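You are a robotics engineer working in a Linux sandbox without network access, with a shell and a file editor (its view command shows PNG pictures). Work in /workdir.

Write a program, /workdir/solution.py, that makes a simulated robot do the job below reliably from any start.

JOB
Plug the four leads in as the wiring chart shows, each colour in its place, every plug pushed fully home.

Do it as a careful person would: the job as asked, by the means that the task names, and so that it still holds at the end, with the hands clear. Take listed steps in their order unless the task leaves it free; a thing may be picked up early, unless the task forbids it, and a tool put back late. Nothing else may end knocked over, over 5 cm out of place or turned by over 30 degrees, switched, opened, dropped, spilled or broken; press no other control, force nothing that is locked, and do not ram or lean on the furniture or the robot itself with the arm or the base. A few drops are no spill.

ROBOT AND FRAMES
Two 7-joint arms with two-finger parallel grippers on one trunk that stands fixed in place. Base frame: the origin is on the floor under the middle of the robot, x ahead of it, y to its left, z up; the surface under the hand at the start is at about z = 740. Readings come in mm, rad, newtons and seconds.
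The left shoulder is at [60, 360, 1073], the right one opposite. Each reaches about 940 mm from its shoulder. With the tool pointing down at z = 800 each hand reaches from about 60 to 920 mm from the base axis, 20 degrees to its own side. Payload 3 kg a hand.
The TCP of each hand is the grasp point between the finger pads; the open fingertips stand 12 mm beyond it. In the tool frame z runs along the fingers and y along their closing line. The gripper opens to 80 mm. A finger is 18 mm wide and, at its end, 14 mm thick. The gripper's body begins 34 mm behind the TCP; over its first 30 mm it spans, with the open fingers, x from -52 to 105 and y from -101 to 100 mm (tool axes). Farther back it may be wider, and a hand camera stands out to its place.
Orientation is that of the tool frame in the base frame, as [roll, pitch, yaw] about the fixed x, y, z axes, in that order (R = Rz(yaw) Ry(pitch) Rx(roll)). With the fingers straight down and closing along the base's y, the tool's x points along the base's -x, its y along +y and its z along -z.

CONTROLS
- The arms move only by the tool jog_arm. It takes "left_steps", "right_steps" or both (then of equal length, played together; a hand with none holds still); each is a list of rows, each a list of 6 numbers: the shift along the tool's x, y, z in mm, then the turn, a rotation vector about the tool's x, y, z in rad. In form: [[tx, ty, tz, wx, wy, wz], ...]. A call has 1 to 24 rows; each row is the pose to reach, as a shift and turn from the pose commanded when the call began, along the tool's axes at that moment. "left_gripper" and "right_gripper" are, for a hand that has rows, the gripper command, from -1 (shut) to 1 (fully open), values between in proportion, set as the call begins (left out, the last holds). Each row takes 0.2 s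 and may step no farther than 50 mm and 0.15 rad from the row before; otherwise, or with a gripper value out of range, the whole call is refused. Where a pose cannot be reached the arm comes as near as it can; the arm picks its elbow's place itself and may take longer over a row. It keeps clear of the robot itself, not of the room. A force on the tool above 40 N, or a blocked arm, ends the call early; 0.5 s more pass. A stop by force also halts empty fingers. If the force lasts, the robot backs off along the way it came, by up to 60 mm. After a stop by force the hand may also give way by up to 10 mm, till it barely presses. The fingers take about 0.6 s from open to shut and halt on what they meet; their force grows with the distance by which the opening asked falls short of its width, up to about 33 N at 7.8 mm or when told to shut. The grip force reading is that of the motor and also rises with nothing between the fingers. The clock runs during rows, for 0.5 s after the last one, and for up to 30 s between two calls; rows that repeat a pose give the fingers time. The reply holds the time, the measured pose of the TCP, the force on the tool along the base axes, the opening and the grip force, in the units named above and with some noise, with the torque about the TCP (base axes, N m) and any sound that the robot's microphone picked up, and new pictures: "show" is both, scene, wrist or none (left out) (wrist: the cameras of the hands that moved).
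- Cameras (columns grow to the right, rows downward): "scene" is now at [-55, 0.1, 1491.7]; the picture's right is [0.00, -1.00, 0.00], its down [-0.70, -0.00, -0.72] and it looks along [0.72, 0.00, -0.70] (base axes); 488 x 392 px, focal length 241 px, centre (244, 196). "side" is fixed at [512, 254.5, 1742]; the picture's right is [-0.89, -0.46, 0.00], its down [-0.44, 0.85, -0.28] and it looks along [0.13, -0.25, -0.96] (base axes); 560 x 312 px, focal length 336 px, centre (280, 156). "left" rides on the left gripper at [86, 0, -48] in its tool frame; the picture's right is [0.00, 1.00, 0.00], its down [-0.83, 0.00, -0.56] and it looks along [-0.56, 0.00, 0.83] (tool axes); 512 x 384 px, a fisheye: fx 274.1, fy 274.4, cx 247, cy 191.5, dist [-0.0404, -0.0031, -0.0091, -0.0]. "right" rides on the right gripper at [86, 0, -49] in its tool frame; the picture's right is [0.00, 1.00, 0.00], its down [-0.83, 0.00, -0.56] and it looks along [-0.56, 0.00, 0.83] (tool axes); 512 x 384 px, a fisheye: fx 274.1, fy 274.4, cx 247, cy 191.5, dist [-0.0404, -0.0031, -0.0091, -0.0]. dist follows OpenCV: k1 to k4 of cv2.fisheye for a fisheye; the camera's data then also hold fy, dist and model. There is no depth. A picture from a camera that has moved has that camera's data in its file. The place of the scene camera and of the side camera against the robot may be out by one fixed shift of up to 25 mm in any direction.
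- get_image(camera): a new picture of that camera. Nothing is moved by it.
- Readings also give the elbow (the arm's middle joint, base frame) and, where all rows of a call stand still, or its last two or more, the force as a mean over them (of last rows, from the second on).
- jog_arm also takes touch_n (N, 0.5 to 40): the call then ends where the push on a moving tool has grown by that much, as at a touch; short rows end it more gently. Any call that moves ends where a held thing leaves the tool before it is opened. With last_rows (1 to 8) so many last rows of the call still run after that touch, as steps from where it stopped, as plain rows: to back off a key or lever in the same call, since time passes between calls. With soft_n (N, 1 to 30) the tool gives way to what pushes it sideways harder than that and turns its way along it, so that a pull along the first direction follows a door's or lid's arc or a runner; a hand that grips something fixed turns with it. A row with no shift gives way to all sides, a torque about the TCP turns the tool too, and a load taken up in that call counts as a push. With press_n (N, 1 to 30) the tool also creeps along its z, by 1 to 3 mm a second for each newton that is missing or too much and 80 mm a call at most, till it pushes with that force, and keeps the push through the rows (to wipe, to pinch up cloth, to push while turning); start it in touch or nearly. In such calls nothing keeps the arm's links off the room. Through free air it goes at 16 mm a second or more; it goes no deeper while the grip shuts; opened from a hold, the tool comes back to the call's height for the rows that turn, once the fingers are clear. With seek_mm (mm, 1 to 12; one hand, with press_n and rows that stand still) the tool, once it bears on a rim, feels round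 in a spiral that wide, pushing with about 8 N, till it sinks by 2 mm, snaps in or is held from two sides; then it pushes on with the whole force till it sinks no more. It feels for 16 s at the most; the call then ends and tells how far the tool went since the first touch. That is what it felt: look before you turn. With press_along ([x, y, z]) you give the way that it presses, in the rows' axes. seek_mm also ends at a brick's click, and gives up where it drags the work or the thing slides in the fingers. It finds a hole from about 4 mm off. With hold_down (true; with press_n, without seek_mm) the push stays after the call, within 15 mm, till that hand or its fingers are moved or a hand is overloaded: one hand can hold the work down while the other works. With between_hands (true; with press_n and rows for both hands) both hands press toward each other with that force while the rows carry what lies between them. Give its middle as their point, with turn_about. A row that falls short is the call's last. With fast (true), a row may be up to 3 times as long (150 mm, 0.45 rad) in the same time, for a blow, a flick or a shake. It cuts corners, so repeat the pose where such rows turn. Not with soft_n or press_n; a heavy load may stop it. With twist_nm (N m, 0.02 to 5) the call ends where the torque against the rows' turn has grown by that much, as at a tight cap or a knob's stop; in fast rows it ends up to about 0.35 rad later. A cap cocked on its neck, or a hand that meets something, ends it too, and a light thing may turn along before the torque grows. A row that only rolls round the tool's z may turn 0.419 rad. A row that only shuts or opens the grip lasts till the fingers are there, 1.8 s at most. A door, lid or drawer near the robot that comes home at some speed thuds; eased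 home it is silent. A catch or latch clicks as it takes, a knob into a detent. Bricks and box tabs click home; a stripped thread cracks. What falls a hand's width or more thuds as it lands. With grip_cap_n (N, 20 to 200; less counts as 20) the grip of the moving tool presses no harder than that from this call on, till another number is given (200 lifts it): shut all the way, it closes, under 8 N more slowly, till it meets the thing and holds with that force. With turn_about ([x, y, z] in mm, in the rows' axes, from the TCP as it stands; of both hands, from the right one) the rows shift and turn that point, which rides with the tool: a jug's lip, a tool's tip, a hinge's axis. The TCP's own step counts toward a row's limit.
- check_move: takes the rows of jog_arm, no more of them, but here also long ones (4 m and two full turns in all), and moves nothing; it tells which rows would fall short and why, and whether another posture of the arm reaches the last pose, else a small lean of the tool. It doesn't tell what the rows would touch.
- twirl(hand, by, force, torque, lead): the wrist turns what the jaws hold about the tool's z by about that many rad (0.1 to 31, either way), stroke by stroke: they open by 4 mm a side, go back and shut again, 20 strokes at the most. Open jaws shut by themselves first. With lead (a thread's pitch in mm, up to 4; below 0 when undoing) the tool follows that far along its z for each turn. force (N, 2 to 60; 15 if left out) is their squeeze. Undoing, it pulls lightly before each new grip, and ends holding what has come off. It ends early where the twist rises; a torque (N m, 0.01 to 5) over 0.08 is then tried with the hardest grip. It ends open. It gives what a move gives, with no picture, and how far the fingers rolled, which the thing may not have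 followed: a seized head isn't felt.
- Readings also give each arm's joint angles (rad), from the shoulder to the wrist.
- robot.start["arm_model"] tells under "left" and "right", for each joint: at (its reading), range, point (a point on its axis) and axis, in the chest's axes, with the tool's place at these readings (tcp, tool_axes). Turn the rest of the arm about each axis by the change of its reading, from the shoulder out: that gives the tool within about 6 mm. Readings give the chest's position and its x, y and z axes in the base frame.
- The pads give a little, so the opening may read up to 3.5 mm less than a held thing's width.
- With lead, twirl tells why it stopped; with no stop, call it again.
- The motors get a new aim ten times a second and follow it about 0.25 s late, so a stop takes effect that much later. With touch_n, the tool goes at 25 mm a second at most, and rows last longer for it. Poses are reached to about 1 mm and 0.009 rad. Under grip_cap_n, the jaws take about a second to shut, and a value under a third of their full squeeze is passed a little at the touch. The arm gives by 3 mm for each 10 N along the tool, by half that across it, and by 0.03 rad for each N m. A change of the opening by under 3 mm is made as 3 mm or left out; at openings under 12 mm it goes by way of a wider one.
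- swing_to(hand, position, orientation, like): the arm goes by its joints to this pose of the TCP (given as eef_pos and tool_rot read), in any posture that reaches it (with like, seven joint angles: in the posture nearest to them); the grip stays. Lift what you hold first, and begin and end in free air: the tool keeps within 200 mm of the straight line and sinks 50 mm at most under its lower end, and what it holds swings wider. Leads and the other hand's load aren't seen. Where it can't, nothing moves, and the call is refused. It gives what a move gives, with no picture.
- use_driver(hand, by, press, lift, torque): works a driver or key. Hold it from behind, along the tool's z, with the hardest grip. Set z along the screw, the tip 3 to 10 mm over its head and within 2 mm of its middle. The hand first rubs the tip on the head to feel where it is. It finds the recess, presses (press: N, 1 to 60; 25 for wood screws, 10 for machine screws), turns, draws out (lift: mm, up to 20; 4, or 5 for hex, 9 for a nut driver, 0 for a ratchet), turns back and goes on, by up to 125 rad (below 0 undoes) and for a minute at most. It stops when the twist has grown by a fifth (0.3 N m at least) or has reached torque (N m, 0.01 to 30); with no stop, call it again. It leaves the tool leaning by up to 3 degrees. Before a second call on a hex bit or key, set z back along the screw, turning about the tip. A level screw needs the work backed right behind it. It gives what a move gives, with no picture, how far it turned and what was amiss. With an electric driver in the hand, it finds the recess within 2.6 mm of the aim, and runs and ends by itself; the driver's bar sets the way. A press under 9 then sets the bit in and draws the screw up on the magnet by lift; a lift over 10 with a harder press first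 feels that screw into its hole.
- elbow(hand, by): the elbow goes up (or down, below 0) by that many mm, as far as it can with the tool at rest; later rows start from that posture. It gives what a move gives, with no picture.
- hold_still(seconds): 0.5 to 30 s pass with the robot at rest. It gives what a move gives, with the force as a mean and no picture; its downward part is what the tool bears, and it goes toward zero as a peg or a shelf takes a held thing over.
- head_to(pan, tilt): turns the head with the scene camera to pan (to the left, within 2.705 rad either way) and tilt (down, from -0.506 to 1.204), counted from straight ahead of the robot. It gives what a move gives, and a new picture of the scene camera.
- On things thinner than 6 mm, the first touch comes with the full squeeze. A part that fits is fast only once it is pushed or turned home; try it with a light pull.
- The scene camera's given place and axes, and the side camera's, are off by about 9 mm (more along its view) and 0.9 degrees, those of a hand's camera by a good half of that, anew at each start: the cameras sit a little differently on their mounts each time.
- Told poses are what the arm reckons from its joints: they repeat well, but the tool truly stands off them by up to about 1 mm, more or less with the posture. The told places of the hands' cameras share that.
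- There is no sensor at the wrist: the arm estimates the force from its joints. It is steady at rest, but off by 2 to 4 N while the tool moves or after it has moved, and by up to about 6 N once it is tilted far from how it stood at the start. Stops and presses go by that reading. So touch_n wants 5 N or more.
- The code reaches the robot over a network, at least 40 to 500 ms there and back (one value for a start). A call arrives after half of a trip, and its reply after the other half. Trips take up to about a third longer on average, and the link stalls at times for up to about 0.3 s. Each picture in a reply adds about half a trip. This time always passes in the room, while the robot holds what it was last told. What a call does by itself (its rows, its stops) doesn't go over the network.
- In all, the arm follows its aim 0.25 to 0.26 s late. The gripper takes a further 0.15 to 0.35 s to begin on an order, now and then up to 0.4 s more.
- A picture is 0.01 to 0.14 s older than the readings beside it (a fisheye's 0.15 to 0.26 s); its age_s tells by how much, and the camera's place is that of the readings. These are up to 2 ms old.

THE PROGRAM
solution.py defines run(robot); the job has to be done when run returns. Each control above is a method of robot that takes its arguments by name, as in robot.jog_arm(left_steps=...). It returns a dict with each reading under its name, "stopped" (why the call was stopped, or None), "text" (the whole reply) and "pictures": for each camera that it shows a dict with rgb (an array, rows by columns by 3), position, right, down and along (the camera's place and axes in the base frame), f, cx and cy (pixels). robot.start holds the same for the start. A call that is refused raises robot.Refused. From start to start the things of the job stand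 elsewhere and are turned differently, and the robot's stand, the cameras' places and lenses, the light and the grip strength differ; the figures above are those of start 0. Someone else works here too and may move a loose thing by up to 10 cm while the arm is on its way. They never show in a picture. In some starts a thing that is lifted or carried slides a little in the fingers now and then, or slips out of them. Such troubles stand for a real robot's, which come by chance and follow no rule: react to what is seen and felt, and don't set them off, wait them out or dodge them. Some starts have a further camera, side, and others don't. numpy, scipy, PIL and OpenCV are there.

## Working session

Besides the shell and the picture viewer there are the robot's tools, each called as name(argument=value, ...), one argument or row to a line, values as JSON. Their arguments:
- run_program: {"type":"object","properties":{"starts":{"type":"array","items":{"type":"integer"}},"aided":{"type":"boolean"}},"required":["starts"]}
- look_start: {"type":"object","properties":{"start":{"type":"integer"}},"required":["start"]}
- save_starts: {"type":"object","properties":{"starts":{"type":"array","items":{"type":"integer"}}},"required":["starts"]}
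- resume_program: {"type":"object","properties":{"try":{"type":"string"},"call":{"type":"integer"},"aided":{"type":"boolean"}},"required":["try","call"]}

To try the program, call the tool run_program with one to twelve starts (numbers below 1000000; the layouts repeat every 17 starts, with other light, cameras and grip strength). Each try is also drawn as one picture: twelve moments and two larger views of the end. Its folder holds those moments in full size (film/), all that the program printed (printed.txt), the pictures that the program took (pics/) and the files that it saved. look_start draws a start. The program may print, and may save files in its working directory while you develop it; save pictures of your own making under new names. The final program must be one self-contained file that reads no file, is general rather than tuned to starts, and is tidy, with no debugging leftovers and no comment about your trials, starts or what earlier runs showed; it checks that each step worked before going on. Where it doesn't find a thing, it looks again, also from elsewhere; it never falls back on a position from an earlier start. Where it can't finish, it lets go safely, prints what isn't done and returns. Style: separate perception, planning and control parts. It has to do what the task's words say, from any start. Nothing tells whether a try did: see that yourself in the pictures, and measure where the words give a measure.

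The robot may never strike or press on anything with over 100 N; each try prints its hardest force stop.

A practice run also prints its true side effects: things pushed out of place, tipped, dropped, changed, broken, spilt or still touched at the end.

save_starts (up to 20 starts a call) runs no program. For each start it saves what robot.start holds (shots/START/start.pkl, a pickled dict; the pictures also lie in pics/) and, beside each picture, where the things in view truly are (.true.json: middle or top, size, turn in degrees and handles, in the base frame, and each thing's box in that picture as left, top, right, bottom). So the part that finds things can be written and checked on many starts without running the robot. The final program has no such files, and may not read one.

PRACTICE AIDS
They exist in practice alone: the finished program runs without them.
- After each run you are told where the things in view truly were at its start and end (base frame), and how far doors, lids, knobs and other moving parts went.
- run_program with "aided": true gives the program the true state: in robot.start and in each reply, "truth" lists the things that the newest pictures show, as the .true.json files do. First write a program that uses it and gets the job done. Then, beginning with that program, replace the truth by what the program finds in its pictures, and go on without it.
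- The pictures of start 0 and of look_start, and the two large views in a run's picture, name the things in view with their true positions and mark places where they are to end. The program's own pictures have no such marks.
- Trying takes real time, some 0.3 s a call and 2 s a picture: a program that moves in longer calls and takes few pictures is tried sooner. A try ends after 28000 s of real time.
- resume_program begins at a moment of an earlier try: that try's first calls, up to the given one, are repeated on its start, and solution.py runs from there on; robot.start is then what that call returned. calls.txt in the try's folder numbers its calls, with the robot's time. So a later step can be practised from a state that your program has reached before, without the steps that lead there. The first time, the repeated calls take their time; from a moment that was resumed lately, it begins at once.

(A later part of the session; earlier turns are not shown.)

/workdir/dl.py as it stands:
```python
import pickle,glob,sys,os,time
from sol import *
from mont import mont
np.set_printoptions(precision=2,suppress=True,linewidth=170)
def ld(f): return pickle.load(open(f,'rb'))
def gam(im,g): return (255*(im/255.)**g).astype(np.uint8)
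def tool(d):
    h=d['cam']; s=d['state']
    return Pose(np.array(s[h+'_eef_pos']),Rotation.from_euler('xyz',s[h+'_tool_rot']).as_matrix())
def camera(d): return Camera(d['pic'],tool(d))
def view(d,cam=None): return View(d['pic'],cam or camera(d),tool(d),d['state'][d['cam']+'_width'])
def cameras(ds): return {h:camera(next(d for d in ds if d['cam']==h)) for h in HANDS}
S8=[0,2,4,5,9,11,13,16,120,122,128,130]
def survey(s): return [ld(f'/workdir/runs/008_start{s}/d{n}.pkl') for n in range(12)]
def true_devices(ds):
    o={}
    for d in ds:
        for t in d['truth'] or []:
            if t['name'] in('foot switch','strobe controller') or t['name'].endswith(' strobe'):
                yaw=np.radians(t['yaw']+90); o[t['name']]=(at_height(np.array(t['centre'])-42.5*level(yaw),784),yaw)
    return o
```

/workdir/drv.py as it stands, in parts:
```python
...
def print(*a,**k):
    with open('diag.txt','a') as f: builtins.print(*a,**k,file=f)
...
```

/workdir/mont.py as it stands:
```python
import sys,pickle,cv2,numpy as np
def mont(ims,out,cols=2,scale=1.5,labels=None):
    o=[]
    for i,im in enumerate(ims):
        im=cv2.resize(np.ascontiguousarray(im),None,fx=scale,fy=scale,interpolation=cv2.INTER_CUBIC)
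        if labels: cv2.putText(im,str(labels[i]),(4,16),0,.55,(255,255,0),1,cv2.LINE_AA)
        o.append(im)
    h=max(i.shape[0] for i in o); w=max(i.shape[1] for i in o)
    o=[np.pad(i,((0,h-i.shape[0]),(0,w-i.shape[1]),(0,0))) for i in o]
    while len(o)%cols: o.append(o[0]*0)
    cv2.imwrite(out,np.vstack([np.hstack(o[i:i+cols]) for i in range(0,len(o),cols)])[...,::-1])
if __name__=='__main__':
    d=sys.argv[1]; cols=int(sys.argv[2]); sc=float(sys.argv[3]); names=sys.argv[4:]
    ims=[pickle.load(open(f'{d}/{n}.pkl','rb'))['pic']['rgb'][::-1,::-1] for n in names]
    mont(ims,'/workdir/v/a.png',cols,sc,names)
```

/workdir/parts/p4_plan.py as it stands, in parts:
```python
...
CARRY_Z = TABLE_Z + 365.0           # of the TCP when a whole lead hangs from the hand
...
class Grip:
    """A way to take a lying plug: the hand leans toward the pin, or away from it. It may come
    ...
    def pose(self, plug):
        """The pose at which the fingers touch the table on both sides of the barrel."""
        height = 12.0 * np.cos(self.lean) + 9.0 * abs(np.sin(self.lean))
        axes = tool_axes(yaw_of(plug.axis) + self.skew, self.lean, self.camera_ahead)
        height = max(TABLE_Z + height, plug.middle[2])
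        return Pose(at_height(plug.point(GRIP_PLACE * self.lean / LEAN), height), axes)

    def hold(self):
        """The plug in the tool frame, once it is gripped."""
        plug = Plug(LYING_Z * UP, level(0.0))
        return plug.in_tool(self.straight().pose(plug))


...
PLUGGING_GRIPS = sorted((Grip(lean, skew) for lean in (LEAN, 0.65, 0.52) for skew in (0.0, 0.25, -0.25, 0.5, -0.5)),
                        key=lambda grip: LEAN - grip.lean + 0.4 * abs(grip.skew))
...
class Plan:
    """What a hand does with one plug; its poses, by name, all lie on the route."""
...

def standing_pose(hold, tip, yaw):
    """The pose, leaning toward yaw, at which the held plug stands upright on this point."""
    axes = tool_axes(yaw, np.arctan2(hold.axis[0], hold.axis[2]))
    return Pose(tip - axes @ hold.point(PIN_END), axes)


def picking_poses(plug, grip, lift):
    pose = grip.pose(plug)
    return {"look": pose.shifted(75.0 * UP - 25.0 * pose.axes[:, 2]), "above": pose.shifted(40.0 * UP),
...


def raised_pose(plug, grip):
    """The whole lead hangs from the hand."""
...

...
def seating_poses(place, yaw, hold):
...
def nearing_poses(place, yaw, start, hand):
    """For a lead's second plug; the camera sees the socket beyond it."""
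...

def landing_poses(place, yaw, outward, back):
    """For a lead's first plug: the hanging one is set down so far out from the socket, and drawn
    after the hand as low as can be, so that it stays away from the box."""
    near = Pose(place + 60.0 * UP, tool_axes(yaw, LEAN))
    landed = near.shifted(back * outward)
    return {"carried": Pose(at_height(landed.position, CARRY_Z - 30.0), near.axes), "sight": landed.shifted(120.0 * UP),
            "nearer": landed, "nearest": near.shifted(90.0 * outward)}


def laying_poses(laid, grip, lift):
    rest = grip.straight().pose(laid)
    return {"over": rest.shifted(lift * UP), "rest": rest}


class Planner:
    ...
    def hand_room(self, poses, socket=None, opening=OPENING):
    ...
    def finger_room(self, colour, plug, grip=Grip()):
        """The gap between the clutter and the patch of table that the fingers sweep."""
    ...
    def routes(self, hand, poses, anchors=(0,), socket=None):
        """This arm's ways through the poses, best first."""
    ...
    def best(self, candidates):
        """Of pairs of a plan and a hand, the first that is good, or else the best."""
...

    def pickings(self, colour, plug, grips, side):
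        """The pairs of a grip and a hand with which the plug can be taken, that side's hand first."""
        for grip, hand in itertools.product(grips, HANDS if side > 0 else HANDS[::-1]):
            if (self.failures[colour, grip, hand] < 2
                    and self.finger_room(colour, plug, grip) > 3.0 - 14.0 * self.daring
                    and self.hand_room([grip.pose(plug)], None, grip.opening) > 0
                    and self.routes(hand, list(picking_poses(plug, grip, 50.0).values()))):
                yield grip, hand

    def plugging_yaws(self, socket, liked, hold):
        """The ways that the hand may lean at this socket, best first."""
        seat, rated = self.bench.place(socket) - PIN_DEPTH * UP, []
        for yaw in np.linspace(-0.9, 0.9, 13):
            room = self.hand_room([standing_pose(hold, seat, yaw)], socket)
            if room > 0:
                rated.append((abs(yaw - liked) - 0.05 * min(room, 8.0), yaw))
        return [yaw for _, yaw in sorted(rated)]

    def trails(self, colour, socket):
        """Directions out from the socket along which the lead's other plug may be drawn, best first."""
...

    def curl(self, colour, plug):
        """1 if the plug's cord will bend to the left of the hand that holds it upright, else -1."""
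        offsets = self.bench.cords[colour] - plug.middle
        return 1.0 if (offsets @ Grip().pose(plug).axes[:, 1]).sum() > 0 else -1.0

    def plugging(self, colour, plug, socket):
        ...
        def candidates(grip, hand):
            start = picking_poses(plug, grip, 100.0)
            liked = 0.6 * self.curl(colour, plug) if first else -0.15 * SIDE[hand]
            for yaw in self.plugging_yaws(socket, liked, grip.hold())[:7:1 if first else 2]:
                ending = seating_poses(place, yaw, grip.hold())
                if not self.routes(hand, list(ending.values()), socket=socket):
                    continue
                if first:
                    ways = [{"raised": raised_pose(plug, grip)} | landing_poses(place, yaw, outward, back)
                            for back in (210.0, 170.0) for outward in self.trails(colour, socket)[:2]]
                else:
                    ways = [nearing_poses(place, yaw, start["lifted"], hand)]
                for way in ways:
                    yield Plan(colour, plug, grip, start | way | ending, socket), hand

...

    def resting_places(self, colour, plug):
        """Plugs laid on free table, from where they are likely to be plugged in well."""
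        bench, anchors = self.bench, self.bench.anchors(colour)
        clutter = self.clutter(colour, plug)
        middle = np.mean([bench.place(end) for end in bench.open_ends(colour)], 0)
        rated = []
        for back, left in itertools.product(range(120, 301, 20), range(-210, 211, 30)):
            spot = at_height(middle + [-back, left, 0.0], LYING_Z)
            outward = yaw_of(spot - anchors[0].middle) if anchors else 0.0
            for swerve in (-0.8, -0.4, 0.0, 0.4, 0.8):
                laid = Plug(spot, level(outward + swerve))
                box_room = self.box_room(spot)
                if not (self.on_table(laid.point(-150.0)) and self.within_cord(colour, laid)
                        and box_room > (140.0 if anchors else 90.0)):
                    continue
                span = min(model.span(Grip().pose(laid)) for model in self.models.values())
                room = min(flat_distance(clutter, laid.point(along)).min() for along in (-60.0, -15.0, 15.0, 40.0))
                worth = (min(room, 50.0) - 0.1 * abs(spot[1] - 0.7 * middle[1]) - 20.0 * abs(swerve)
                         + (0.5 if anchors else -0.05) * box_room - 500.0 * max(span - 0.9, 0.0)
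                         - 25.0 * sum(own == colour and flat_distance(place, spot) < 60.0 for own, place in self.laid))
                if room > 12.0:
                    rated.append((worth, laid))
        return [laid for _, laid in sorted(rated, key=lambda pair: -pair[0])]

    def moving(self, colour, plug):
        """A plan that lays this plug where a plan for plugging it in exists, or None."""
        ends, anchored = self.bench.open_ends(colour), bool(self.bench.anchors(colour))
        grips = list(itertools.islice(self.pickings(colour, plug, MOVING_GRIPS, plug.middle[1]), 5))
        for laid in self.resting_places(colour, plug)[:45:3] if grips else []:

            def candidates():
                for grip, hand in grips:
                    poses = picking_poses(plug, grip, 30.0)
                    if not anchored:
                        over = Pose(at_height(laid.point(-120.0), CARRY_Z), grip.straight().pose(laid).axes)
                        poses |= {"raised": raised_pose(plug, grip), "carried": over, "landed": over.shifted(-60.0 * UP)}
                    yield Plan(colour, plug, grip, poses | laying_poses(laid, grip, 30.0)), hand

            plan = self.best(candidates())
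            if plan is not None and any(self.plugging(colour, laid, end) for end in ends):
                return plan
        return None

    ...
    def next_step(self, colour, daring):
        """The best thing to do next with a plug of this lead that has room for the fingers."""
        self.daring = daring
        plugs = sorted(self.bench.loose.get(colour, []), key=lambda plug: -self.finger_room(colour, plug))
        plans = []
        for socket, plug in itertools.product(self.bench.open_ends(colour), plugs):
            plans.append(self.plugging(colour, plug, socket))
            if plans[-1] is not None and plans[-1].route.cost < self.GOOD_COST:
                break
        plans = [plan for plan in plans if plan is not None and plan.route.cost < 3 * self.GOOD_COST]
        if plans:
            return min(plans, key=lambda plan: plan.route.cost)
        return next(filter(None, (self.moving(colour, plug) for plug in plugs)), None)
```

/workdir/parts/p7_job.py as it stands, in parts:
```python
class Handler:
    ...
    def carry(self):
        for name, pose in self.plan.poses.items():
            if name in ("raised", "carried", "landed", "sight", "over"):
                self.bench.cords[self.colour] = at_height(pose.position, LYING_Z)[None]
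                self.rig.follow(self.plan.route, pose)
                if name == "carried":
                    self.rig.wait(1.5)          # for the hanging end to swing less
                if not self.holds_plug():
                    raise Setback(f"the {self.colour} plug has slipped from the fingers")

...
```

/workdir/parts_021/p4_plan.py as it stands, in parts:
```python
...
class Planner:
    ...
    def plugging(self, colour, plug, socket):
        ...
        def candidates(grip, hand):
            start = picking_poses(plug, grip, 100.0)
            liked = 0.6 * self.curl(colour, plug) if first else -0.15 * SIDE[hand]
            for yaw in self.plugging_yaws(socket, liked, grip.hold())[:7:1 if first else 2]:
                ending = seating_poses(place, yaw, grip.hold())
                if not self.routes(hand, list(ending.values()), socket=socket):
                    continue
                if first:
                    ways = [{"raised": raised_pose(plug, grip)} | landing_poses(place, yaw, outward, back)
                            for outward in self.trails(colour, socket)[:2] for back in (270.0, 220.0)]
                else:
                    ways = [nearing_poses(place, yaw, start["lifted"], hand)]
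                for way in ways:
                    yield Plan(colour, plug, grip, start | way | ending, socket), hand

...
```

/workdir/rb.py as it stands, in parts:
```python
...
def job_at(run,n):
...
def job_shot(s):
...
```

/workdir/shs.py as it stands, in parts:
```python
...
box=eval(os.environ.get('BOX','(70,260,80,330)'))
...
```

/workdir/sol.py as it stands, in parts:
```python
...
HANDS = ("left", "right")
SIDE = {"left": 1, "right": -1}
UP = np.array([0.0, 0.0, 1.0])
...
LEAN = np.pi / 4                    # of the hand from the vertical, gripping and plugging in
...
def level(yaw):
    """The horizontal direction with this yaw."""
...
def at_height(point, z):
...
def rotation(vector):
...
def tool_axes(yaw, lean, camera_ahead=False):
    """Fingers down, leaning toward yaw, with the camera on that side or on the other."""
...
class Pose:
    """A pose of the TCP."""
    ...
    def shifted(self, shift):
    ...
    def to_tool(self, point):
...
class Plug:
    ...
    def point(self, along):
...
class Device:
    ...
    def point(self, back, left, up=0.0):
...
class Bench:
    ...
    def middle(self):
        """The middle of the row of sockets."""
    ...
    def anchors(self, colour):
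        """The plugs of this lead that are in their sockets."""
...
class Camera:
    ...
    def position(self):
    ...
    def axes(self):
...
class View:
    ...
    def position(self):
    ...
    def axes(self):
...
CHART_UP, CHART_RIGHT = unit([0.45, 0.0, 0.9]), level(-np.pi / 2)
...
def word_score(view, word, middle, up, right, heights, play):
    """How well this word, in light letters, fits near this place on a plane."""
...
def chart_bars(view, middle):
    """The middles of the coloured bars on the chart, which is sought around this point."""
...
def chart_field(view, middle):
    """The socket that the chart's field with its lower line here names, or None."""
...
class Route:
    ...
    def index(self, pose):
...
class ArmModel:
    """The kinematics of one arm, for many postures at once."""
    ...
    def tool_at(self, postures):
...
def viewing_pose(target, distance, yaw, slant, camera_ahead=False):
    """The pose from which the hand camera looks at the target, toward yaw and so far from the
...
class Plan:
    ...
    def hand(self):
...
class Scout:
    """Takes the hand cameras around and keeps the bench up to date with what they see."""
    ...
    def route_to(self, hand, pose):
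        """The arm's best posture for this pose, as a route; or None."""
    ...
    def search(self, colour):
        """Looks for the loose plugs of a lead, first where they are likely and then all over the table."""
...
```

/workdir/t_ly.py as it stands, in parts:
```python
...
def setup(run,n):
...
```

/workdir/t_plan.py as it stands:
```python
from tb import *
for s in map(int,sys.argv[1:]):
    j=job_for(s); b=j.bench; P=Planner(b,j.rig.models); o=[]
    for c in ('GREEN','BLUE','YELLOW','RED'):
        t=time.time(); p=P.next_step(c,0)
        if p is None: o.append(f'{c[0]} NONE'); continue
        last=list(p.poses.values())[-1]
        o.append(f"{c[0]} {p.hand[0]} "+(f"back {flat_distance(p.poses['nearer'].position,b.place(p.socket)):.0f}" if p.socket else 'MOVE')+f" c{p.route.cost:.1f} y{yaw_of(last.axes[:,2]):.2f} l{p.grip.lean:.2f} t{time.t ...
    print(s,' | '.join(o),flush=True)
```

```bash
cd /workdir && cat > land2.py <<'E'
import sys,re
from dl import *
rows=[]
for run in sys.argv[1:]:
    L=open(f'runs/{run}/diag.txt').read().split('\n'); seen=set(); st=ld(f'runs/{run}/start.pkl'); LOG=open(f'runs/{run}/log.txt').read().split('\n')
    for i,l in enumerate(L):
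        m=re.match(r"\[c(\d+) d(\d+)\] (\w+) lean (\S+) skew (\S+) \('(.*?)', '(\w+)'\) (\w+) cost (\S+) yaw (\S+)",l)
        if not m or m[3] in seen: continue
        ends=[k for k in L[i+1:i+8] if k.startswith('   end')]
        if 'Setback' in L[i+1] or not ends: continue
        seen.add(m[3]); e=int(re.search(r' d(\d+)\]',ends[0])[1]); c=m[3].lower(); hand=m[8]
        def pl(n):
            p=ld(f'runs/{run}/d{n}.pkl'); return sorted([t for t in p['truth'] or [] if t['name']==c+' plug'],key=lambda t:-t['centre'][2]),p
        g=e-4
        while ld(f'runs/{run}/d{g}.pkl')['state'][hand+'_eef_pos'][2]>770: g-=1
        T,p=pl(g); G=tool(p)
        if len(T)<2: T,_=pl(g-1)
        if len(T)<2: T,_=pl(g-2)
        if len(T)<2: continue
        other=max(T,key=lambda t:np.linalg.norm(t['centre']-G.position)); curl=np.sign(G.to_tool(other['centre'])[1])
        T,p2=pl(e-3); M=ArmModel(st,hand); qs=[np.array([float(x) for x in re.search(r'q=\[(.*?)\]',k)[1].split()]) for k in LOG if re.match(r'\d+ ',k) and p['call']<int(k.split()[0])<p2['call'] and 'q=[' in k]
        Q=np.vstack([np.linspace(a,b,10) for a,b in zip(qs,qs[1:])]); gy=-M.tool_at(Q)[1][:,2,1]; side=gy[np.abs(gy).argmax()]
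        if len(T)<2: continue
        H=rotation(UP*float(m[10])); d=(np.array(T[1]['centre'])-T[0]['centre'])@H; t1=T[1]['tilt']; z=T[0]['centre'][2]
        T,_=pl(e); f=np.array(T[1]['centre'])-T[0]['centre'] if len(T)>1 else [np.nan]*3
        rows.append((curl*np.sign(side),float(m[10])*np.sign(side),f"{run:12s}{c[:3]} {hand[0]} curl {curl:2.0f} side {side:5.2f} yaw*side {float(m[10])*np.sign(side):5.2f} zA {z:.0f} B in hand frame {d[0]:4.0f} {d[1]*np.sign(side):4.0f} t{t1:2d}  final {f[0]:4.0f} {f[1]*np.sign(side):4.0f}"))
for r in sorted(rows): print(r[2])
E
python3 land2.py 020_start6 020_start7 021_start1 021_start2 021_start3 021_start8 021_start10 021_start13 022_start2 022_start4 022_start9 022_start13
```

```text
020_start7  yel l curl  1 side -0.69 yaw*side -0.30 zA 902 B in hand frame   14  -22 t67  final -139  -77
021_start1  yel l curl  1 side -0.71 yaw*side -0.30 zA 904 B in hand frame   11  -14 t66  final -110    1
021_start10 yel l curl  1 side -0.72 yaw*side -0.30 zA 903 B in hand frame  -24    5 t71  final -111   45
021_start2  yel l curl  1 side -0.68 yaw*side -0.30 zA 902 B in hand frame  -16  -55 t72  final  -46  -93
021_start8  yel l curl  1 side -0.67 yaw*side -0.30 zA 902 B in hand frame   11    4 t65  final -106   26
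022_start9  yel l curl  1 side -0.72 yaw*side -0.30 zA 948 B in hand frame   70   24 t45  final  -11 -124
021_start2  gre r curl -1 side  0.65 yaw*side -0.15 zA 903 B in hand frame   11   -1 t63  final -132  -41
021_start8  gre r curl -1 side  0.71 yaw*side -0.15 zA 902 B in hand frame    8  -16 t65  final -130  -59
022_start13 red l curl  1 side -0.73 yaw*side -0.15 zA 948 B in hand frame   54   47 t42  final  -42  -14
020_start7  blu l curl  1 side -0.48 yaw*side  0.00 zA 903 B in hand frame  -29   -7 t66  final -157   -2
021_start1  blu l curl  1 side -0.56 yaw*side  0.00 zA 904 B in hand frame  -11  -26 t68  final -140  -32
021_start1  red r curl -1 side  0.43 yaw*side -0.00 zA 901 B in hand frame  -28  -35 t71  final -119  -63
021_start10 blu l curl  1 side -0.86 yaw*side  0.00 zA 901 B in hand frame   42  -55 t73  final  -65  -64
021_start3  blu l curl  1 side -0.71 yaw*side  0.00 zA 902 B in hand frame  -20  -14 t72  final -141  -63
021_start8  blu l curl  1 side -0.66 yaw*side  0.00 zA 907 B in hand frame  -22   -2 t67  final -106   -7
022_start13 blu l curl  1 side -0.52 yaw*side  0.00 zA 946 B in hand frame   78    8 t36  final  -65 -143
022_start2  gre r curl -1 side  0.68 yaw*side -0.00 zA 947 B in hand frame   56   35 t42  final  -39  -30
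022_start2  yel l curl  1 side -0.73 yaw*side  0.00 zA 948 B in hand frame   60   33 t41  final  -81  -15
022_start9  red l curl  1 side -0.68 yaw*side  0.00 zA 947 B in hand frame   69   11 t44  final  -40  -28
021_start13 blu l curl  1 side -0.62 yaw*side  0.15 zA 901 B in hand frame   15   25 t61  final -113   26
022_start13 gre r curl -1 side  0.69 yaw*side  0.15 zA 948 B in hand frame   66   29 t39  final  -38    2
022_start4  red l curl  1 side -0.74 yaw*side  0.15 zA 944 B in hand frame   62   12 t43  final  -48  -11
022_start9  gre r curl -1 side  0.68 yaw*side  0.15 zA 948 B in hand frame   73   33 t38  final  -43   25
022_start4  blu l curl  1 side -0.52 yaw*side  0.30 zA 947 B in hand frame   66   12 t36  final  -51  -62
021_start2  blu l curl  1 side -0.86 yaw*side  0.45 zA 902 B in hand frame   26  -40 t72  final  -39  -60
021_start8  red l curl  1 side -0.66 yaw*side  0.75 zA 903 B in hand frame    8  -20 t66  final  -84  -47
022_start13 yel l curl -1 side -0.67 yaw*side -0.45 zA 963 B in hand frame   17   54 t 6  final  -91  -17
020_start7  red l curl -1 side -0.52 yaw*side -0.15 zA 902 B in hand frame  -33   24 t56  final  -86   27
021_start2  red r curl -1 side -0.34 yaw*side -0.15 zA 903 B in hand frame  -28   39 t52  final  -82   36
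020_start6  blu l curl -1 side -0.69 yaw*side  0.30 zA 904 B in hand frame  -36   59 t49  final -144   37
021_start1  gre r curl  1 side  0.68 yaw*side  0.45 zA 901 B in hand frame  -29   63 t49  final -137   29
022_start2  blu r curl  1 side  0.76 yaw*side  0.45 zA 947 B in hand frame   21   46 t16  final -112  139
020_start6  gre r curl  1 side  0.86 yaw*side  0.60 zA 902 B in hand frame  -59   55 t54  final -133  -15
020_start6  red r curl  1 side  0.66 yaw*side  0.60 zA 902 B in hand frame  -44   81 t52  final -173   43
020_start6  yel l curl -1 side -0.65 yaw*side  0.60 zA 903 B in hand frame  -59   60 t50  final  -92  -70
020_start7  gre r curl  1 side  0.81 yaw*side  0.60 zA 902 B in hand frame  -26   68 t47  final -132   10
021_start10 gre r curl  1 side  0.57 yaw*side  0.60 zA 902 B in hand frame  -49   88 t53  final -145   27
021_start10 red r curl  1 side  0.69 yaw*side  0.60 zA 903 B in hand frame  -47   80 t53  final -128    8
021_start3  gre r curl  1 side  0.72 yaw*side  0.60 zA 902 B in hand frame  -14   77 t46  final -135   45
021_start3  red r curl  1 side  0.63 yaw*side  0.60 zA 904 B in hand frame  -33   74 t51  final -162   44
021_start3  yel l curl -1 side -0.39 yaw*side  0.60 zA 903 B in hand frame  -17   76 t47  final -157   40
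022_start2  red r curl  1 side  0.65 yaw*side  0.60 zA 947 B in hand frame   14   36 t21  final -131   -8
022_start4  gre r curl  1 side  0.91 yaw*side  0.60 zA 947 B in hand frame    3   48 t18  final -106  -38
022_start4  yel l curl -1 side -0.67 yaw*side  0.60 zA 948 B in hand frame   22   65 t 7  final -109  -30
022_start9  blu l curl -1 side -0.72 yaw*side  0.60 zA 948 B in hand frame   17   41 t19  final -125   -8
```

```bash
cd /workdir; python3 - <<'E'
def sub(f,a,b):
    s=open(f).read(); assert s.count(a)==1,(f,a,s.count(a)); open(f,'w').write(s.replace(a,b))
def cut(f,a,b,new):
    s=open(f).read(); i=s.index(a); j=s.index(b,i) if b else len(s); open(f,'w').write(s[:i]+new+s[j:])
f='parts/p4_plan.py'
cut(f,'def landing_poses','def laying_poses','''def landing_poses(place, yaw, outward, back):
    """For a lead's first plug: the hanging one is set down on the way in, so that it trails
    behind the hand and stays away from the box."""
    near = Pose(place + 60.0 * UP, tool_axes(yaw, LEAN))
    carried = Pose(at_height(place + back * outward, CARRY_Z - 30.0), near.axes)
    return {"carried": carried, "lowered": carried.shifted(-75.0 * UP), "sight": near.shifted(135.0 * outward + 75.0 * UP),
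            "nearer": near.shifted(123.0 * outward + 45.0 * UP), "nearest": near.shifted(111.0 * outward + 15.0 * UP)}


''')
sub(f,'''for back in (210.0, 170.0) for outward in self.trails(colour, socket)[:2]]''','''for outward in self.trails(colour, socket)[:2] for back in (270.0, 220.0)]''')
sub(f,'"landed": over','"lowered": over')
sub('parts/p7_job.py','"carried", "landed"','"carried", "lowered"')
cut(f,'    def pickings','    def plugging_yaws','''    def pickings(self, colour, plug, grips, hands):
        """The pairs of a grip and a hand with which the plug can be taken, best first."""
        for grip, hand in itertools.product(grips, hands):
            if (self.failures[colour, grip, hand] < 2
                    and self.finger_room(colour, plug, grip) > 3.0 - 14.0 * self.daring
                    and self.hand_room([grip.pose(plug)], None, grip.opening) > 0
                    and self.routes(hand, list(picking_poses(plug, grip, 50.0).values()))):
                yield grip, hand

''')
cut(f,'    def curl','    def resting_places','''    def hands_for(self, colour, plug):
        """The hands that may stand this plug upright. The half roll of the wrist swings a hanging
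        lead to the hand's inner side; unless its cord curls that way, it ends toward the boxes."""
        if self.bench.anchors(colour) or self.daring > 0.5:
            return nearer_first(plug.middle)
        curl = ((self.bench.cords[colour] - plug.middle) @ Grip().pose(plug).axes[:, 1]).sum()
        return ("right",) if curl > 0 else ("left",)

    def plugging(self, colour, plug, socket, hands):
        """A plan that puts this plug into this socket, or None."""
        place, first = self.bench.place(socket), not self.bench.anchors(colour)

        def candidates(grip, hand):
            start = picking_poses(plug, grip, 100.0)
            liked = -SIDE[hand] * (0.6 if first else 0.15)
            for yaw in self.plugging_yaws(socket, liked, grip.hold())[:7:1 if first else 2]:
                ending = seating_poses(place, yaw, grip.hold())
                if not self.routes(hand, list(ending.values()), socket=socket):
                    continue
                if first:
                    ways = [{"raised": raised_pose(plug, grip)} | landing_poses(place, yaw, outward, back)
                            for outward in self.trails(colour, socket)[:2] for back in (270.0, 220.0)]
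                else:
                    ways = [nearing_poses(place, yaw, start["lifted"], hand)]
                for way in ways:
                    yield Plan(colour, plug, grip, start | way | ending, socket), hand

        pickings = itertools.islice(self.pickings(colour, plug, PLUGGING_GRIPS, hands), 8)
        return self.best(pair for picking in pickings for pair in candidates(*picking))

''')
sub(f,'MOVING_GRIPS, plug.middle[1]), 5))','MOVING_GRIPS, nearer_first(plug.middle)), 5))')
sub(f,'any(self.plugging(colour, laid, end) for end in ends)','any(self.plugging(colour, laid, end, self.hands_for(colour, plug)) for end in ends)')
sub(f,'plans.append(self.plugging(colour, plug, socket))','plans.append(self.plugging(colour, plug, socket, self.hands_for(colour, plug)))')
sub(f,'def standing_pose(','''def nearer_first(point):
    return HANDS if point[1] > 0 else HANDS[::-1]


def standing_pose(''')
E
python3 build.py; sed -i "s/back {flat_distance(p.poses\['nearer'\].position,b.place(p.socket)):.0f}/{p.socket[0][:3]}{p.socket[0][-1]}{p.socket[1][0]}/" t_plan.py; (python3 t_plan.py 0 2 4 5 9 11 > o1.txt & python3 t_plan.py 13 16 120 122 128 130 > o2.txt; wait); cat o1.txt o2.txt; cat parts/p2e_chart.py; python3 shs.py 022_start0:10,11,12,13 022_start11:10,11,12,13
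```

```text
0 G r STR2L c1.9 y0.60 l0.79 t1 | B l STR1L c2.2 y-0.60 l0.79 t0 | Y l PEDLO c0.8 y-0.60 l0.79 t1 | R r CONLO c2.8 y0.45 l0.79 t2
2 G r STR2L c2.5 y0.60 l0.79 t1 | B r STR1L c1.4 y0.45 l0.79 t0 | Y l PEDLO c1.4 y-0.60 l0.79 t0 | R r CONLO c2.0 y0.60 l0.79 t0
4 G r STR2L c3.0 y0.75 l0.79 t1 | B l STR2I c4.5 y-0.60 l0.79 t20 | Y l CONLP c3.7 y-0.45 l0.79 t4 | R r MOVE c0.9 y-3.14 l-0.30 t43
5 G r STR2L c2.6 y0.30 l0.79 t0 | B l STR1L c2.1 y-0.60 l0.79 t0 | Y l PEDLO c1.7 y-0.60 l0.79 t0 | R r CONLO c1.4 y0.60 l0.79 t1
9 G l STR2L c1.0 y-0.60 l0.79 t0 | B l STR1L c3.2 y-0.60 l0.79 t1 | Y l PEDLO c3.2 y-0.60 l0.79 t2 | R r STR1I c1.9 y0.60 l0.79 t12
11 G r STR2L c3.7 y0.60 l0.79 t0 | B l STR1L c1.5 y-0.60 l0.79 t1 | Y l PEDLO c0.9 y-0.60 l0.79 t1 | R r STR1I c2.5 y0.60 l0.79 t2
13 G r STR2L c1.6 y0.60 l0.79 t0 | B NONE | Y l PEDLO c3.1 y-0.60 l0.79 t0 | R r CONLO c2.8 y0.60 l0.79 t14
16 G l STR2L c1.3 y-0.45 l0.79 t0 | B l STR1L c1.0 y-0.45 l0.79 t0 | Y l PEDLO c1.8 y-0.60 l0.79 t1 | R l CONLO c2.9 y-0.45 l0.79 t1
120 G r STR2L c3.6 y0.45 l0.79 t0 | B l STR1L c2.2 y-0.45 l0.79 t0 | Y l CONLP c2.0 y-0.60 l0.79 t3 | R r MOVE c1.1 y-3.14 l-0.30 t45
122 G l STR2L c1.0 y-0.60 l0.79 t0 | B r STR1L c1.6 y0.45 l0.79 t0 | Y l PEDLO c1.3 y-0.60 l0.79 t0 | R r CONLO c1.2 y0.60 l0.79 t5
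128 G l STR2L c1.0 y-0.60 l0.79 t0 | B l STR1L c3.3 y-0.60 l0.79 t1 | Y l PEDLO c3.2 y-0.60 l0.79 t2 | R l STR1I c3.6 y-0.90 l0.79 t21
130 G r STR2L c3.7 y0.60 l0.79 t0 | B l STR1L c1.5 y-0.60 l0.79 t0 | Y l PEDLO c0.9 y-0.60 l0.79 t2 | R r STR1I c2.5 y0.60 l0.79 t2


# ---- The strobes' numbers and the wiring chart

WORD_WIDTHS = {"IN": 1.4, "LINK": 3.3, "OUT": 3.0, "PEDAL": 4.85, "CONTROL": 7.1, "STROBE": 6.0,
               "1": 0.68, "2": 0.68, "3": 0.68}     # in letter heights
NUMBERS = ("1", "2", "3")
CHART_UP, CHART_RIGHT = unit([0.45, 0.0, 0.9]), level(-np.pi / 2)
BAR_LENGTH = 150.0                  # of a row's coloured bar, which joins two dark fields


def word_score(view, word, middle, up, right, heights, play):
    """How well this word, in light letters, fits near this place on a plane."""
    scores = []
    for height in heights:
        step = height / 20.0
        pattern = blurred(np.pad(lettering(word, 20, round(20 * WORD_WIDTHS[word])), 4), 1.2)
        size = np.array(pattern.shape) * step + 2 * np.array(play)
        image = view.sample(view.grey, plane_grid(middle, up, right, *size, step))
        scores.append(cv2.matchTemplate(np.exp(image), pattern, cv2.TM_CCOEFF_NORMED).max())
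    return max(scores)


def device_name(views, device):
    """The name of a box, as on the chart. A strobe has its number on the front of its head."""
    if device.kind != "STROBE":
        return device.kind
    place, right = device.point(57.0, -49.0, 37.0), level(device.yaw - np.pi / 2)
    scores = [[word_score(view, number, place, UP, right, [38.0], (7.0, 7.0)) for number in NUMBERS]
              for view in views if unit(place - view.position) @ level(device.yaw) > 0.3]
    best = np.max([[0.0] * len(NUMBERS), *scores], 0)
    return f"STROBE {NUMBERS[best.argmax()]}" if best.max() > 0.75 else "STROBE"


def chart_bars(view, middle):
    """The middles of the coloured bars on the chart, which is sought around this point."""
    step = 1.5
    grid = plane_grid(middle, CHART_UP, CHART_RIGHT, 340.0, 900.0, step)
    down, across = np.abs(np.mgrid[-10:11, -80:81]) * step
    bars = {}
    for colour in COLOURS:
        shade, fits = view.sample(tint(view, colour), grid), []
        for scale in np.arange(0.85, 1.16, 0.02):
            half = scale * BAR_LENGTH / 2
            pattern = np.clip(half - across, 0, step) * (down < np.where(across > half - 16.0, 6.0, 3.0))
            scores = likeness(shade, blurred(pattern.astype(np.float32), 1.0)) * (cv2.blur(shade, (91, 3)) > 0.25)
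            fits.append((scores.max(), scale, grid[np.unravel_index(scores.argmax(), scores.shape)]))
        score, scale, place = max(fits, key=lambda fit: fit[0])
        if score > 0.7:
            bars[colour] = view.position + (place - view.position) / scale
    return bars


def chart_field(view, middle):
    """The socket that the chart's field with its lower line here names, or None."""
    def best(words, place, play, least):
        scores = [word_score(view, word, place, CHART_UP, CHART_RIGHT, (15.0, 16.2, 17.5), play) for word in words]
        return words[int(np.argmax(scores))] if max(scores) > least else None

    upper = middle + 21.0 * CHART_UP
    kind = best(list(KINDS), upper, (5.0, 15.0), 0.4)
    label = kind and best(KINDS[kind].labels, middle, (5.0, 6.0), 0.5)
    if label and kind == "STROBE":
        number = best(NUMBERS, upper + 51.0 * CHART_RIGHT, (4.0, 4.0), 0.5)
        return number and (f"{kind} {number}", label)
    return label and (kind, label)


def chart_fields(view, bars):
    """The sockets named in those fields, by (colour, side), that are near enough to be read."""
    places = {(colour, side): bar + side * 139.0 * CHART_RIGHT for colour, bar in bars.items() for side in (-1, 1)}
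    return {key: socket for key, place in places.items()
            if np.linalg.norm(place - view.position) < 400.0 and (socket := chart_field(view, place))}
```

View /workdir/v/a.png

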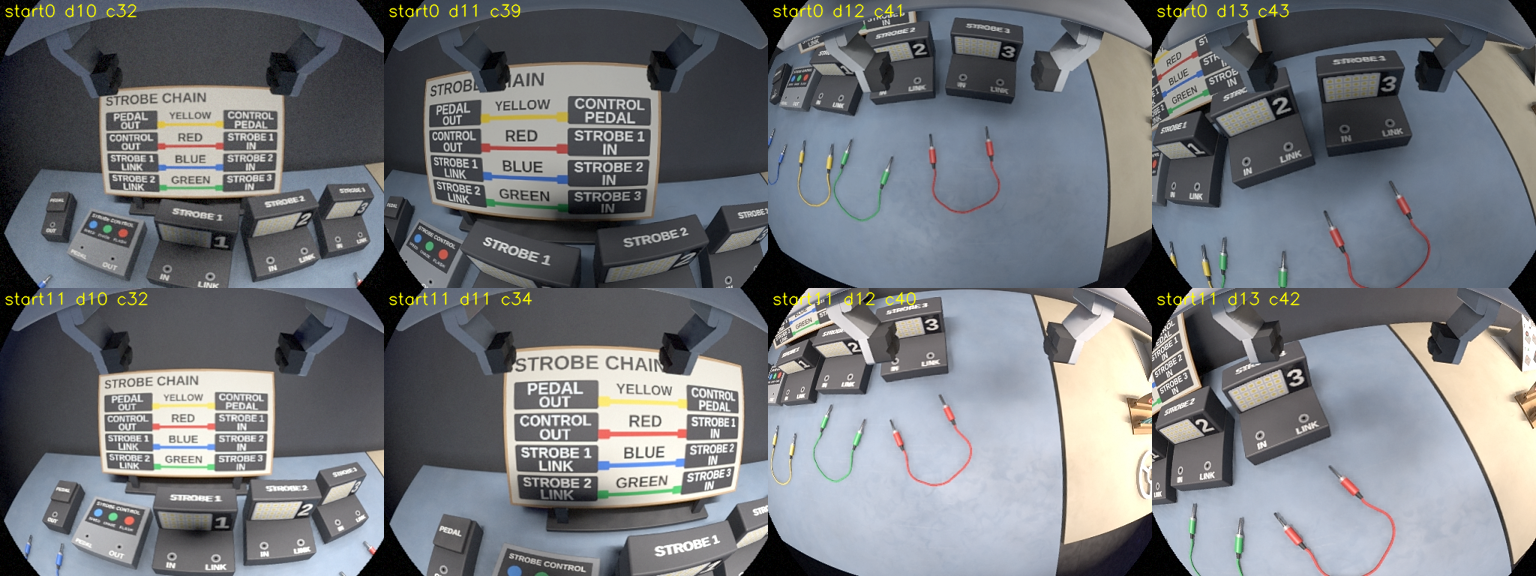

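```bash
cd /workdir && python3 - <<'E'
from dl import *
for r in ('022_start0','022_start11'):
    for n in range(8,14):
        d=ld(f'runs/{r}/d{n}.pkl'); v=view(d); print(r,n,d['cam'],v.position.round(),v.axes[:,2].round(2),[ (t['centre'],t['yaw']) for t in d['truth'] if t['name']=='wiring chart'])
E
```

```text
022_start0 8 left [ 586.  218. 1016.] [ 0.45 -0.46 -0.76] []
022_start0 9 left [ 545.   49. 1159.] [ 0.2  -0.   -0.98] []
022_start0 10 left [ 662.  -34. 1146.] [ 0.84 -0.   -0.54] [([1034.0, -21.0, 882.0], -90.0)]
022_start0 11 right [ 785. -110. 1070.] [ 0.84 -0.01 -0.54] [([1034.0, -21.0, 882.0], -90.0)]
022_start0 12 right [ 594. -362. 1157.] [ 0.21  0.   -0.98] []
022_start0 13 right [ 643. -305. 1066.] [ 0.46 -0.14 -0.88] []
022_start11 8 left [ 585.  218. 1015.] [ 0.45 -0.47 -0.76] [([1044.0, 153.0, 882.0], -90.0)]
022_start11 9 left [ 544.   50. 1158.] [ 0.2   0.   -0.98] []
022_start11 10 left [ 646.  109. 1145.] [ 0.84  0.   -0.54] [([1044.0, 153.0, 882.0], -90.0)]
022_start11 11 left [ 795.  242. 1067.] [ 0.84 -0.   -0.54] [([1044.0, 153.0, 882.0], -90.0)]
022_start11 12 right [ 595. -360. 1158.] [ 0.2  -0.   -0.98] []
022_start11 13 right [ 643. -304. 1066.] [ 0.46 -0.14 -0.88] []
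```

```bash
cd /workdir && cat > t_chart.py <<'E'
from t_ly import *
import sol
for run in sorted(glob.glob('runs/02[12]_*')):
    run=run[5:]
    if not os.path.exists(f'runs/{run}/mounts.pkl'): pickle.dump({h:np.zeros(6) for h in HANDS},open(f'runs/{run}/mounts.pkl','wb'))
    j,ds,cams=setup(run,12); b=j.bench
    middle=at_height(b.middle()+230*level(0),895.)
    v=view(ds[10],cams[ds[10]['cam']]); bars=chart_bars(v,middle); o=[]
    for c,bar in bars.items():
        for side in(-1,1):
            f=chart_field(v,bar+side*139*CHART_RIGHT); o.append('-' if f is None else '+' if f==WIR[c][side>0] else 'X')
    m=np.mean(list(bars.values()),0)+25*CHART_UP
    ok=''.join(''.join(h[0] if j.scout.route_to(h,viewing_pose(m-left*CHART_RIGHT,d,0.,sl)) else '.' for h in HANDS)+' ' for d,left,sl in Scout.READING)
    print(run,b.middle().round(),len(bars),''.join(o),ok)
E
python3 t_chart.py
```

```text
021_start1 [712.  -6. 784.] 4 ++++++++ lr l. .r l. .r lr l. .r 
021_start10 [779. -45. 784.] 4 ++++++++ lr l. .r .. .. .. l. .r 
021_start13 [716. 104. 784.] 4 ++++X+XX lr l. lr l. .. l. l. lr 
021_start2 [772. -41. 784.] 4 ++++++X+ lr l. .r .. .. .. l. .r 
021_start3 [736.  11. 784.] 4 ++++X+++ lr l. lr l. .r lr l. lr 
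021_start8 [726.  13. 784.] 4 ++++X+X+ lr l. lr l. .r lr l. lr 
022_start0 [819. -34. 784.] 4 ++++++++ lr .. .r .. .. .. l. .r 
022_start11 [805. 111. 784.] 4 ++++++++ l. l. .. .. .. .. l. .. 
022_start13 [716. 104. 784.] 4 ++++X+X+ lr l. lr l. .. l. l. lr 
022_start2 [772. -41. 784.] 4 ++++++++ lr l. .r .. .. .. l. .r 
022_start4 [703.   5. 784.] 4 ++++X+++ lr l. lr l. .r lr l. lr 
022_start9 [725. 115. 784.] 4 ++++++X+ lr l. lr l. .. l. l. lr 
```

```bash
cd /workdir && cat > t_chart2.py <<'E'
from rb import *
C=[(310,90,1.0,0),(300,90,1.15,0),(330,90,1.1,0),(320,110,1.1,0.35),(320,110,1.1,-0.35),(340,0,1.1,0),(350,139,1.1,0)]
for s in map(int,sys.argv[1:]):
    j,T=job_shot(s); b=j.bench; ch=[t for t in T if t['name']=='wiring chart']
    if not ch: continue
    m=np.array(ch[0]['centre'])+[-5,0,10]
    print(s,b.middle().round()[:2],(m-b.middle()).round()[:2],' | '.join(' '.join(''.join(h[0] if j.scout.route_to(h,viewing_pose(m-sg*left*CHART_RIGHT,d,sg*yaw,sl)) else '.' for h in HANDS) for sg in(1,-1)) for d,left,sl,yaw in C),flush=True)
E
ls shots | tr '\n' ' '; (python3 t_chart2.py 0 1 2 3 4 5 6 7 8 > o1.txt & python3 t_chart2.py 9 10 11 12 13 14 15 16 > o2.txt; wait); cat o1.txt o2.txt
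```

```text
0 1 10 11 117 118 119 12 120 121 122 123 124 125 126 127 128 129 13 130 131 132 133 134 135 136 14 15 16 2 3 4 5 6 7 8 9 
```

```bash
cd /workdir && python3 - <<'E'
from rb import *
for s in range(17):
    j,T=job_shot(s); print(s,sorted({t['name'] for t in T if 'plug' not in t['name'] and 'lead' not in t['name']}) if s<1 else '',len(j.bench.devices),j.bench.middle().round())
E
```

```text
0 ['first strobe', 'second strobe', 'strobe controller', 'third strobe'] 4 [ 818. -110.  784.]
1  4 [713.  91. 784.]
2  4 [ 766. -110.  784.]
3  4 [731. -65. 784.]
4  4 [703.   5. 784.]
5  4 [709.  -7. 784.]
6  4 [764. -53. 784.]
7  4 [714.  92. 784.]
8  4 [722.  13. 784.]
9  4 [726. 204. 784.]
10  2 [ 782. -308.  784.]Traceback (most recent call last):
  File "<stdin>", line 3, in <module>
  File "/workdir/sol.py", line 197, in middle
    return np.array([np.median(origins[:, 0]), (origins[:, 1].min() + origins[:, 1].max()) / 2, DECK_Z])
                               ~~~~~~~^^^^^^
IndexError: too many indices for array: array is 1-dimensional, but 2 were indexed
```

```bash
cd /workdir && cat > t_chart2.py <<'E'
from rb import *
C=[(310,90,1.0,0),(300,90,1.15,0),(330,90,1.1,0),(320,110,1.1,0.35),(320,110,1.1,-0.35),(340,0,1.1,0),(350,139,1.1,0)]
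for run in sys.argv[1:]:
    j,ds=job_at(run,11); b=j.bench; ch=[t for d in ds for t in d['truth'] if t['name']=='wiring chart']
    if not ch: continue
    m=np.array(ch[0]['centre'])+[-5,0,10]
    print(run[4:],b.middle().round()[:2],(m-b.middle()).round()[:2],' | '.join(' '.join(''.join(h[0] if j.scout.route_to(h,viewing_pose(m-sg*left*CHART_RIGHT,d,sg*yaw,sl)) else '.' for h in HANDS) for sg in(1,-1)) for d,left,sl,yaw in C),flush=True)
E
(python3 t_chart2.py 008_start{0,2,4,5,9,11,13} > o1.txt & python3 t_chart2.py 008_start16 021_start{1,3,8,10} 020_start{6,7} > o2.txt; wait); cat o1.txt o2.txt
```

```text
start2 [772. -41.] [216.   6.] l. .r | lr .r | lr .r | lr lr | l. .r | lr lr | lr .r
start4 [703.   5.] [226.  17.] lr lr | lr lr | lr lr | lr lr | l. .r | lr lr | lr lr
start5 [710.  70.] [226.  -2.] l. lr | lr lr | lr lr | lr lr | l. lr | lr lr | l. lr
start9 [725. 115.] [213.  -5.] l. lr | l. lr | l. lr | lr lr | l. lr | lr lr | l. lr
start13 [716. 104.] [217.   1.] l. lr | l. lr | l. lr | lr lr | l. lr | lr lr | l. lr
start16 [781. 109.] [207.   1.] l. lr | l. lr | l. lr | l. l. | l. .r | lr lr | l. lr
start1 [712.  -6.] [226.   3.] lr lr | lr lr | lr lr | lr lr | l. .r | lr lr | lr lr
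start3 [736.  11.] [202.  -1.] lr lr | lr lr | lr lr | lr lr | l. .r | lr lr | lr lr
start8 [726.  13.] [212.  -3.] lr lr | lr lr | lr lr | lr lr | l. .r | lr lr | lr lr
start10 [779. -45.] [208.   5.] l. .r | lr .r | lr .r | lr lr | l. .r | lr lr | lr .r
start6 [768. -53.] [212.  20.] l. .r | lr .r | lr lr | lr lr | l. .r | lr lr | lr .r
start7 [723.   4.] [210.  36.] l. lr | lr lr | lr lr | lr lr | l. .r | lr lr | lr lr
```

```bash
cd /workdir && sed -i 's/^C=.*/C=[(310,90,1.0,0),(310,90,1.15,0),(330,90,1.1,0),(320,110,1.1,0.35),(320,110,1.1,-0.35),(340,0,1.1,0),(340,110,1.2,0),(340,120,1.2,0.3),(340,120,1.2,-0.3)]/' t_chart2.py; python3 t_chart2.py 022_start0 022_start11 008_start16
```

```text
start0 [819. -34.] [210.  13.] l. .r | l. .r | l. .r | lr .r | l. .r | lr lr | lr .r | lr lr | l. .r
start11 [805. 111.] [234.  42.] l. .. | l. l. | l. l. | l. l. | l. .r | l. l. | l. lr | l. l. | l. lr
start16 [781. 109.] [207.   1.] l. lr | l. lr | l. lr | l. l. | l. .r | lr lr | l. lr | lr lr | l. lr
```

```bash
cd /workdir && cat > t_chart.py <<'E'
from t_ly import *
import sol
R_=[]
for run in sys.argv[1:]:
    j,ds,cams=setup(run,13); b=j.bench
    middle=at_height(b.middle()+230*level(0),895.)
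    for n in range(10,14):
        v=view(ds[n],cams[ds[n]['cam']])
        if v.axes[0,2]<.7: continue
        bars=chart_bars(v,middle)
        if len(bars)<4: print(run,n,'bars',len(bars)); continue
        middle=np.mean(list(bars.values()),0)+25*CHART_UP
        for c,bar in bars.items():
            for side in(-1,1):
                w=WIR[c][side>0]; p=bar+side*139*CHART_RIGHT
                if w[0][-1] in '123':
                    sc=[word_score(v,k,p+21*CHART_UP+51*CHART_RIGHT,CHART_UP,CHART_RIGHT,(15.,16.2,17.5),(4.,4.)) for k in '123']; t=sc.pop(int(w[0][-1])-1)
                    R_.append((np.linalg.norm(p-v.position),t,t-max(sc),w[0][-1],run[4:],n))
for lo,hi in((0,320),(320,350),(350,380),(380,420),(420,470),(470,600)):
    r=[x for x in R_ if lo<=x[0]<hi]
    if r: print(lo,hi,len(r),'score',np.percentile([x[1] for x in r],[0,10,50]),'margin',np.percentile([x[2] for x in r],[0,10,50]),[(x[3],x[4],x[5],round(x[1],2),round(x[2],2)) for x in r if x[2]<0.03])
E
python3 t_chart.py $(cd runs; ls -d 02[12]_*)
```

```text
0 320 17 score [0.94 0.95 0.96] margin [0.11 0.14 0.17] []
320 350 40 score [0.91 0.92 0.95] margin [0.09 0.1  0.13] []
350 380 6 score [0.92 0.92 0.92] margin [0.08 0.08 0.09] []
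380 420 52 score [0.79 0.86 0.95] margin [0.05 0.07 0.11] []
420 470 9 score [0.68 0.78 0.89] margin [0.03 0.06 0.1 ] [('2', 'start13', 13, np.float32(0.68), np.float32(0.03))]
470 600 56 score [0.73 0.87 0.92] margin [-0.03  0.06  0.1 ] [('3', 'start13', 10, np.float32(0.75), np.float32(-0.03))]
```

```bash
cd /workdir && python3 - <<'E'
s=open('t_chart.py').read()
i=s.index("                if w[0][-1] in '123':"); j=s.index("for lo,hi")
s=s[:i]+'''                kind=w[0].split()[0]
                for words,true,q,play in ((list(KINDS),kind,p+21*CHART_UP,(5.,15.)),(KINDS[kind].labels,w[1],p,(5.,6.))):
                    sc=[word_score(v,k,q,CHART_UP,CHART_RIGHT,(15.,16.2,17.5),play) for k in words]; t=sc.pop(words.index(true))
                    if sc: R_.append((np.linalg.norm(p-v.position),t,t-max(sc),true,run[4:],n))
'''+s[j:].replace('round(x[1],2),round(x[2],2)','round(float(x[1]),2),round(float(x[2]),2)').replace('<0.03','<0.06')
open('t_chart3.py','w').write(s)
E
python3 t_chart3.py $(cd runs; ls -d 02[12]_*) | cut -c1-900
```

```text
0 320 90 score [0.73 0.81 0.87] margin [0.01 0.22 0.35] [('LINK', 'start10', 11, 0.93, 0.04), ('LINK', 'start2', 11, 0.91, 0.02), ('LINK', 'start2', 13, 0.9, 0.04), ('LINK', 'start2', 13, 0.81, 0.01), ('LINK', 'start3', 11, 0.87, 0.01)]
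320 350 86 score [0.71 0.83 0.88] margin [-0.01  0.01  0.31] [('LINK', 'start1', 11, 0.91, 0.04), ('LINK', 'start1', 11, 0.83, -0.0), ('LINK', 'start10', 11, 0.85, -0.01), ('LINK', 'start13', 11, 0.92, 0.02), ('LINK', 'start13', 11, 0.86, 0.02), ('LINK', 'start2', 11, 0.83, -0.01), ('LINK', 'start3', 11, 0.85, -0.01), ('LINK', 'start8', 11, 0.9, 0.01), ('LINK', 'start8', 11, 0.86, 0.01), ('LINK', 'start8', 13, 0.91, 0.01), ('LINK', 'start11', 11, 0.91, 0.02), ('LINK', 'start11', 11, 0.84, 0.01), ('LINK', 'start13', 11, 0.92, 0.03), ('LINK', 'start13', 11, 0.86, -0.01), ('LINK', 'start13', 13, 0.75, 0.01), ('LINK', 'start2', 11, 0.84, 0.01), ('LINK', 'start4', 11, 0.91, 0.02), ('LINK', 'start4', 11, 0.88, 0.03), ('LINK', 'start9', 11, 0.91, 0.03), ('LINK', 'start9', 11, 0.88, 0.02)]
350 380 20 score [0.79 0.84 0.88] margin [-0.01  0.23  0.32] [('LINK', 'start13', 13, 0.85, -0.01)]
380 420 154 score [0.8  0.84 0.89] margin [-0.01  0.04  0.31] [('LINK', 'start1', 12, 0.92, 0.04), ('LINK', 'start1', 12, 0.89, 0.01), ('LINK', 'start10', 12, 0.92, 0.02), ('LINK', 'start10', 12, 0.91, -0.0), ('LINK', 'start13', 12, 0.87, 0.05), ('LINK', 'start13', 12, 0.83, 0.0), ('LINK', 'start2', 12, 0.92, 0.05), ('LINK', 'start2', 12, 0.91, -0.01), ('LINK', 'start3', 12, 0.9, 0.02), ('LINK', 'start3', 12, 0.92, 0.02), ('LINK', 'start8', 12, 0.9, 0.05), ('LINK', 'start8', 12, 0.88, 0.03), ('LINK', 'start0', 11, 0.9, 0.03), ('LINK', 'start0', 11, 0.91, 0.03), ('LINK', 'start13', 12, 0.86, 0.04), ('LINK', 'start13', 12, 0.84, 0.03), ('LINK', 'start4', 12, 0.89, 0.05), ('LINK', 'start4', 12, 0.85, 0.04), ('LINK', 'start9', 12, 0.88, 0.03), ('LINK', 'start9', 12, 0.86, 0.0)]
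420 470 27 score [0.8  0.82 0.88] margin [-0.03  0.25  0.32] [('LINK', 'start3', 10, 0.89, -0.03)]
470 600 163 score [0.78 0.81 0.87] margin [-0.03  0.01  0.3 ] [('LINK', 'start1', 10, 0.91, 0.01), ('LINK', 'start1', 10, 0.9, 0.01), ('LINK', 'start10', 10, 0.9, 0.04), ('LINK', 'start10', 10, 0.88, 0.0), ('LINK', 'start13', 10, 0.81, -0.01), ('LINK', 'start13', 10, 0.8, -0.03), ('LINK', 'start2', 10, 0.86, 0.0), ('LINK', 'start2', 10, 0.83, -0.03), ('LINK', 'start3', 10, 0.87, 0.01), ('LINK', 'start8', 10, 0.85, -0.0), ('LINK', 'start8', 10, 0.83, -0.02), ('LINK', 'start0', 10, 0.91, 0.03), ('LINK', 'start0', 10, 0.87, 0.04), ('LINK', 'start11', 10, 0.87, 0.03), ('LINK', 'start11', 10, 0.85, 0.05), ('LINK', 'start13', 10, 0.82, -0.01), ('LINK', 'start13', 10, 0.81, -0.02), ('LINK', 'start2', 10, 0.84, 0.01), ('LINK', 'start2', 10, 0.83, 0.01), ('LINK', 'start4', 10, 0.85, -0.0), ('LINK', 'start4', 10, 0.81, 0.01), ('LINK', 'start9', 10, 0.89, 0.01), ('LINK', 'start9', 10, 0.86, -0.01)]
```

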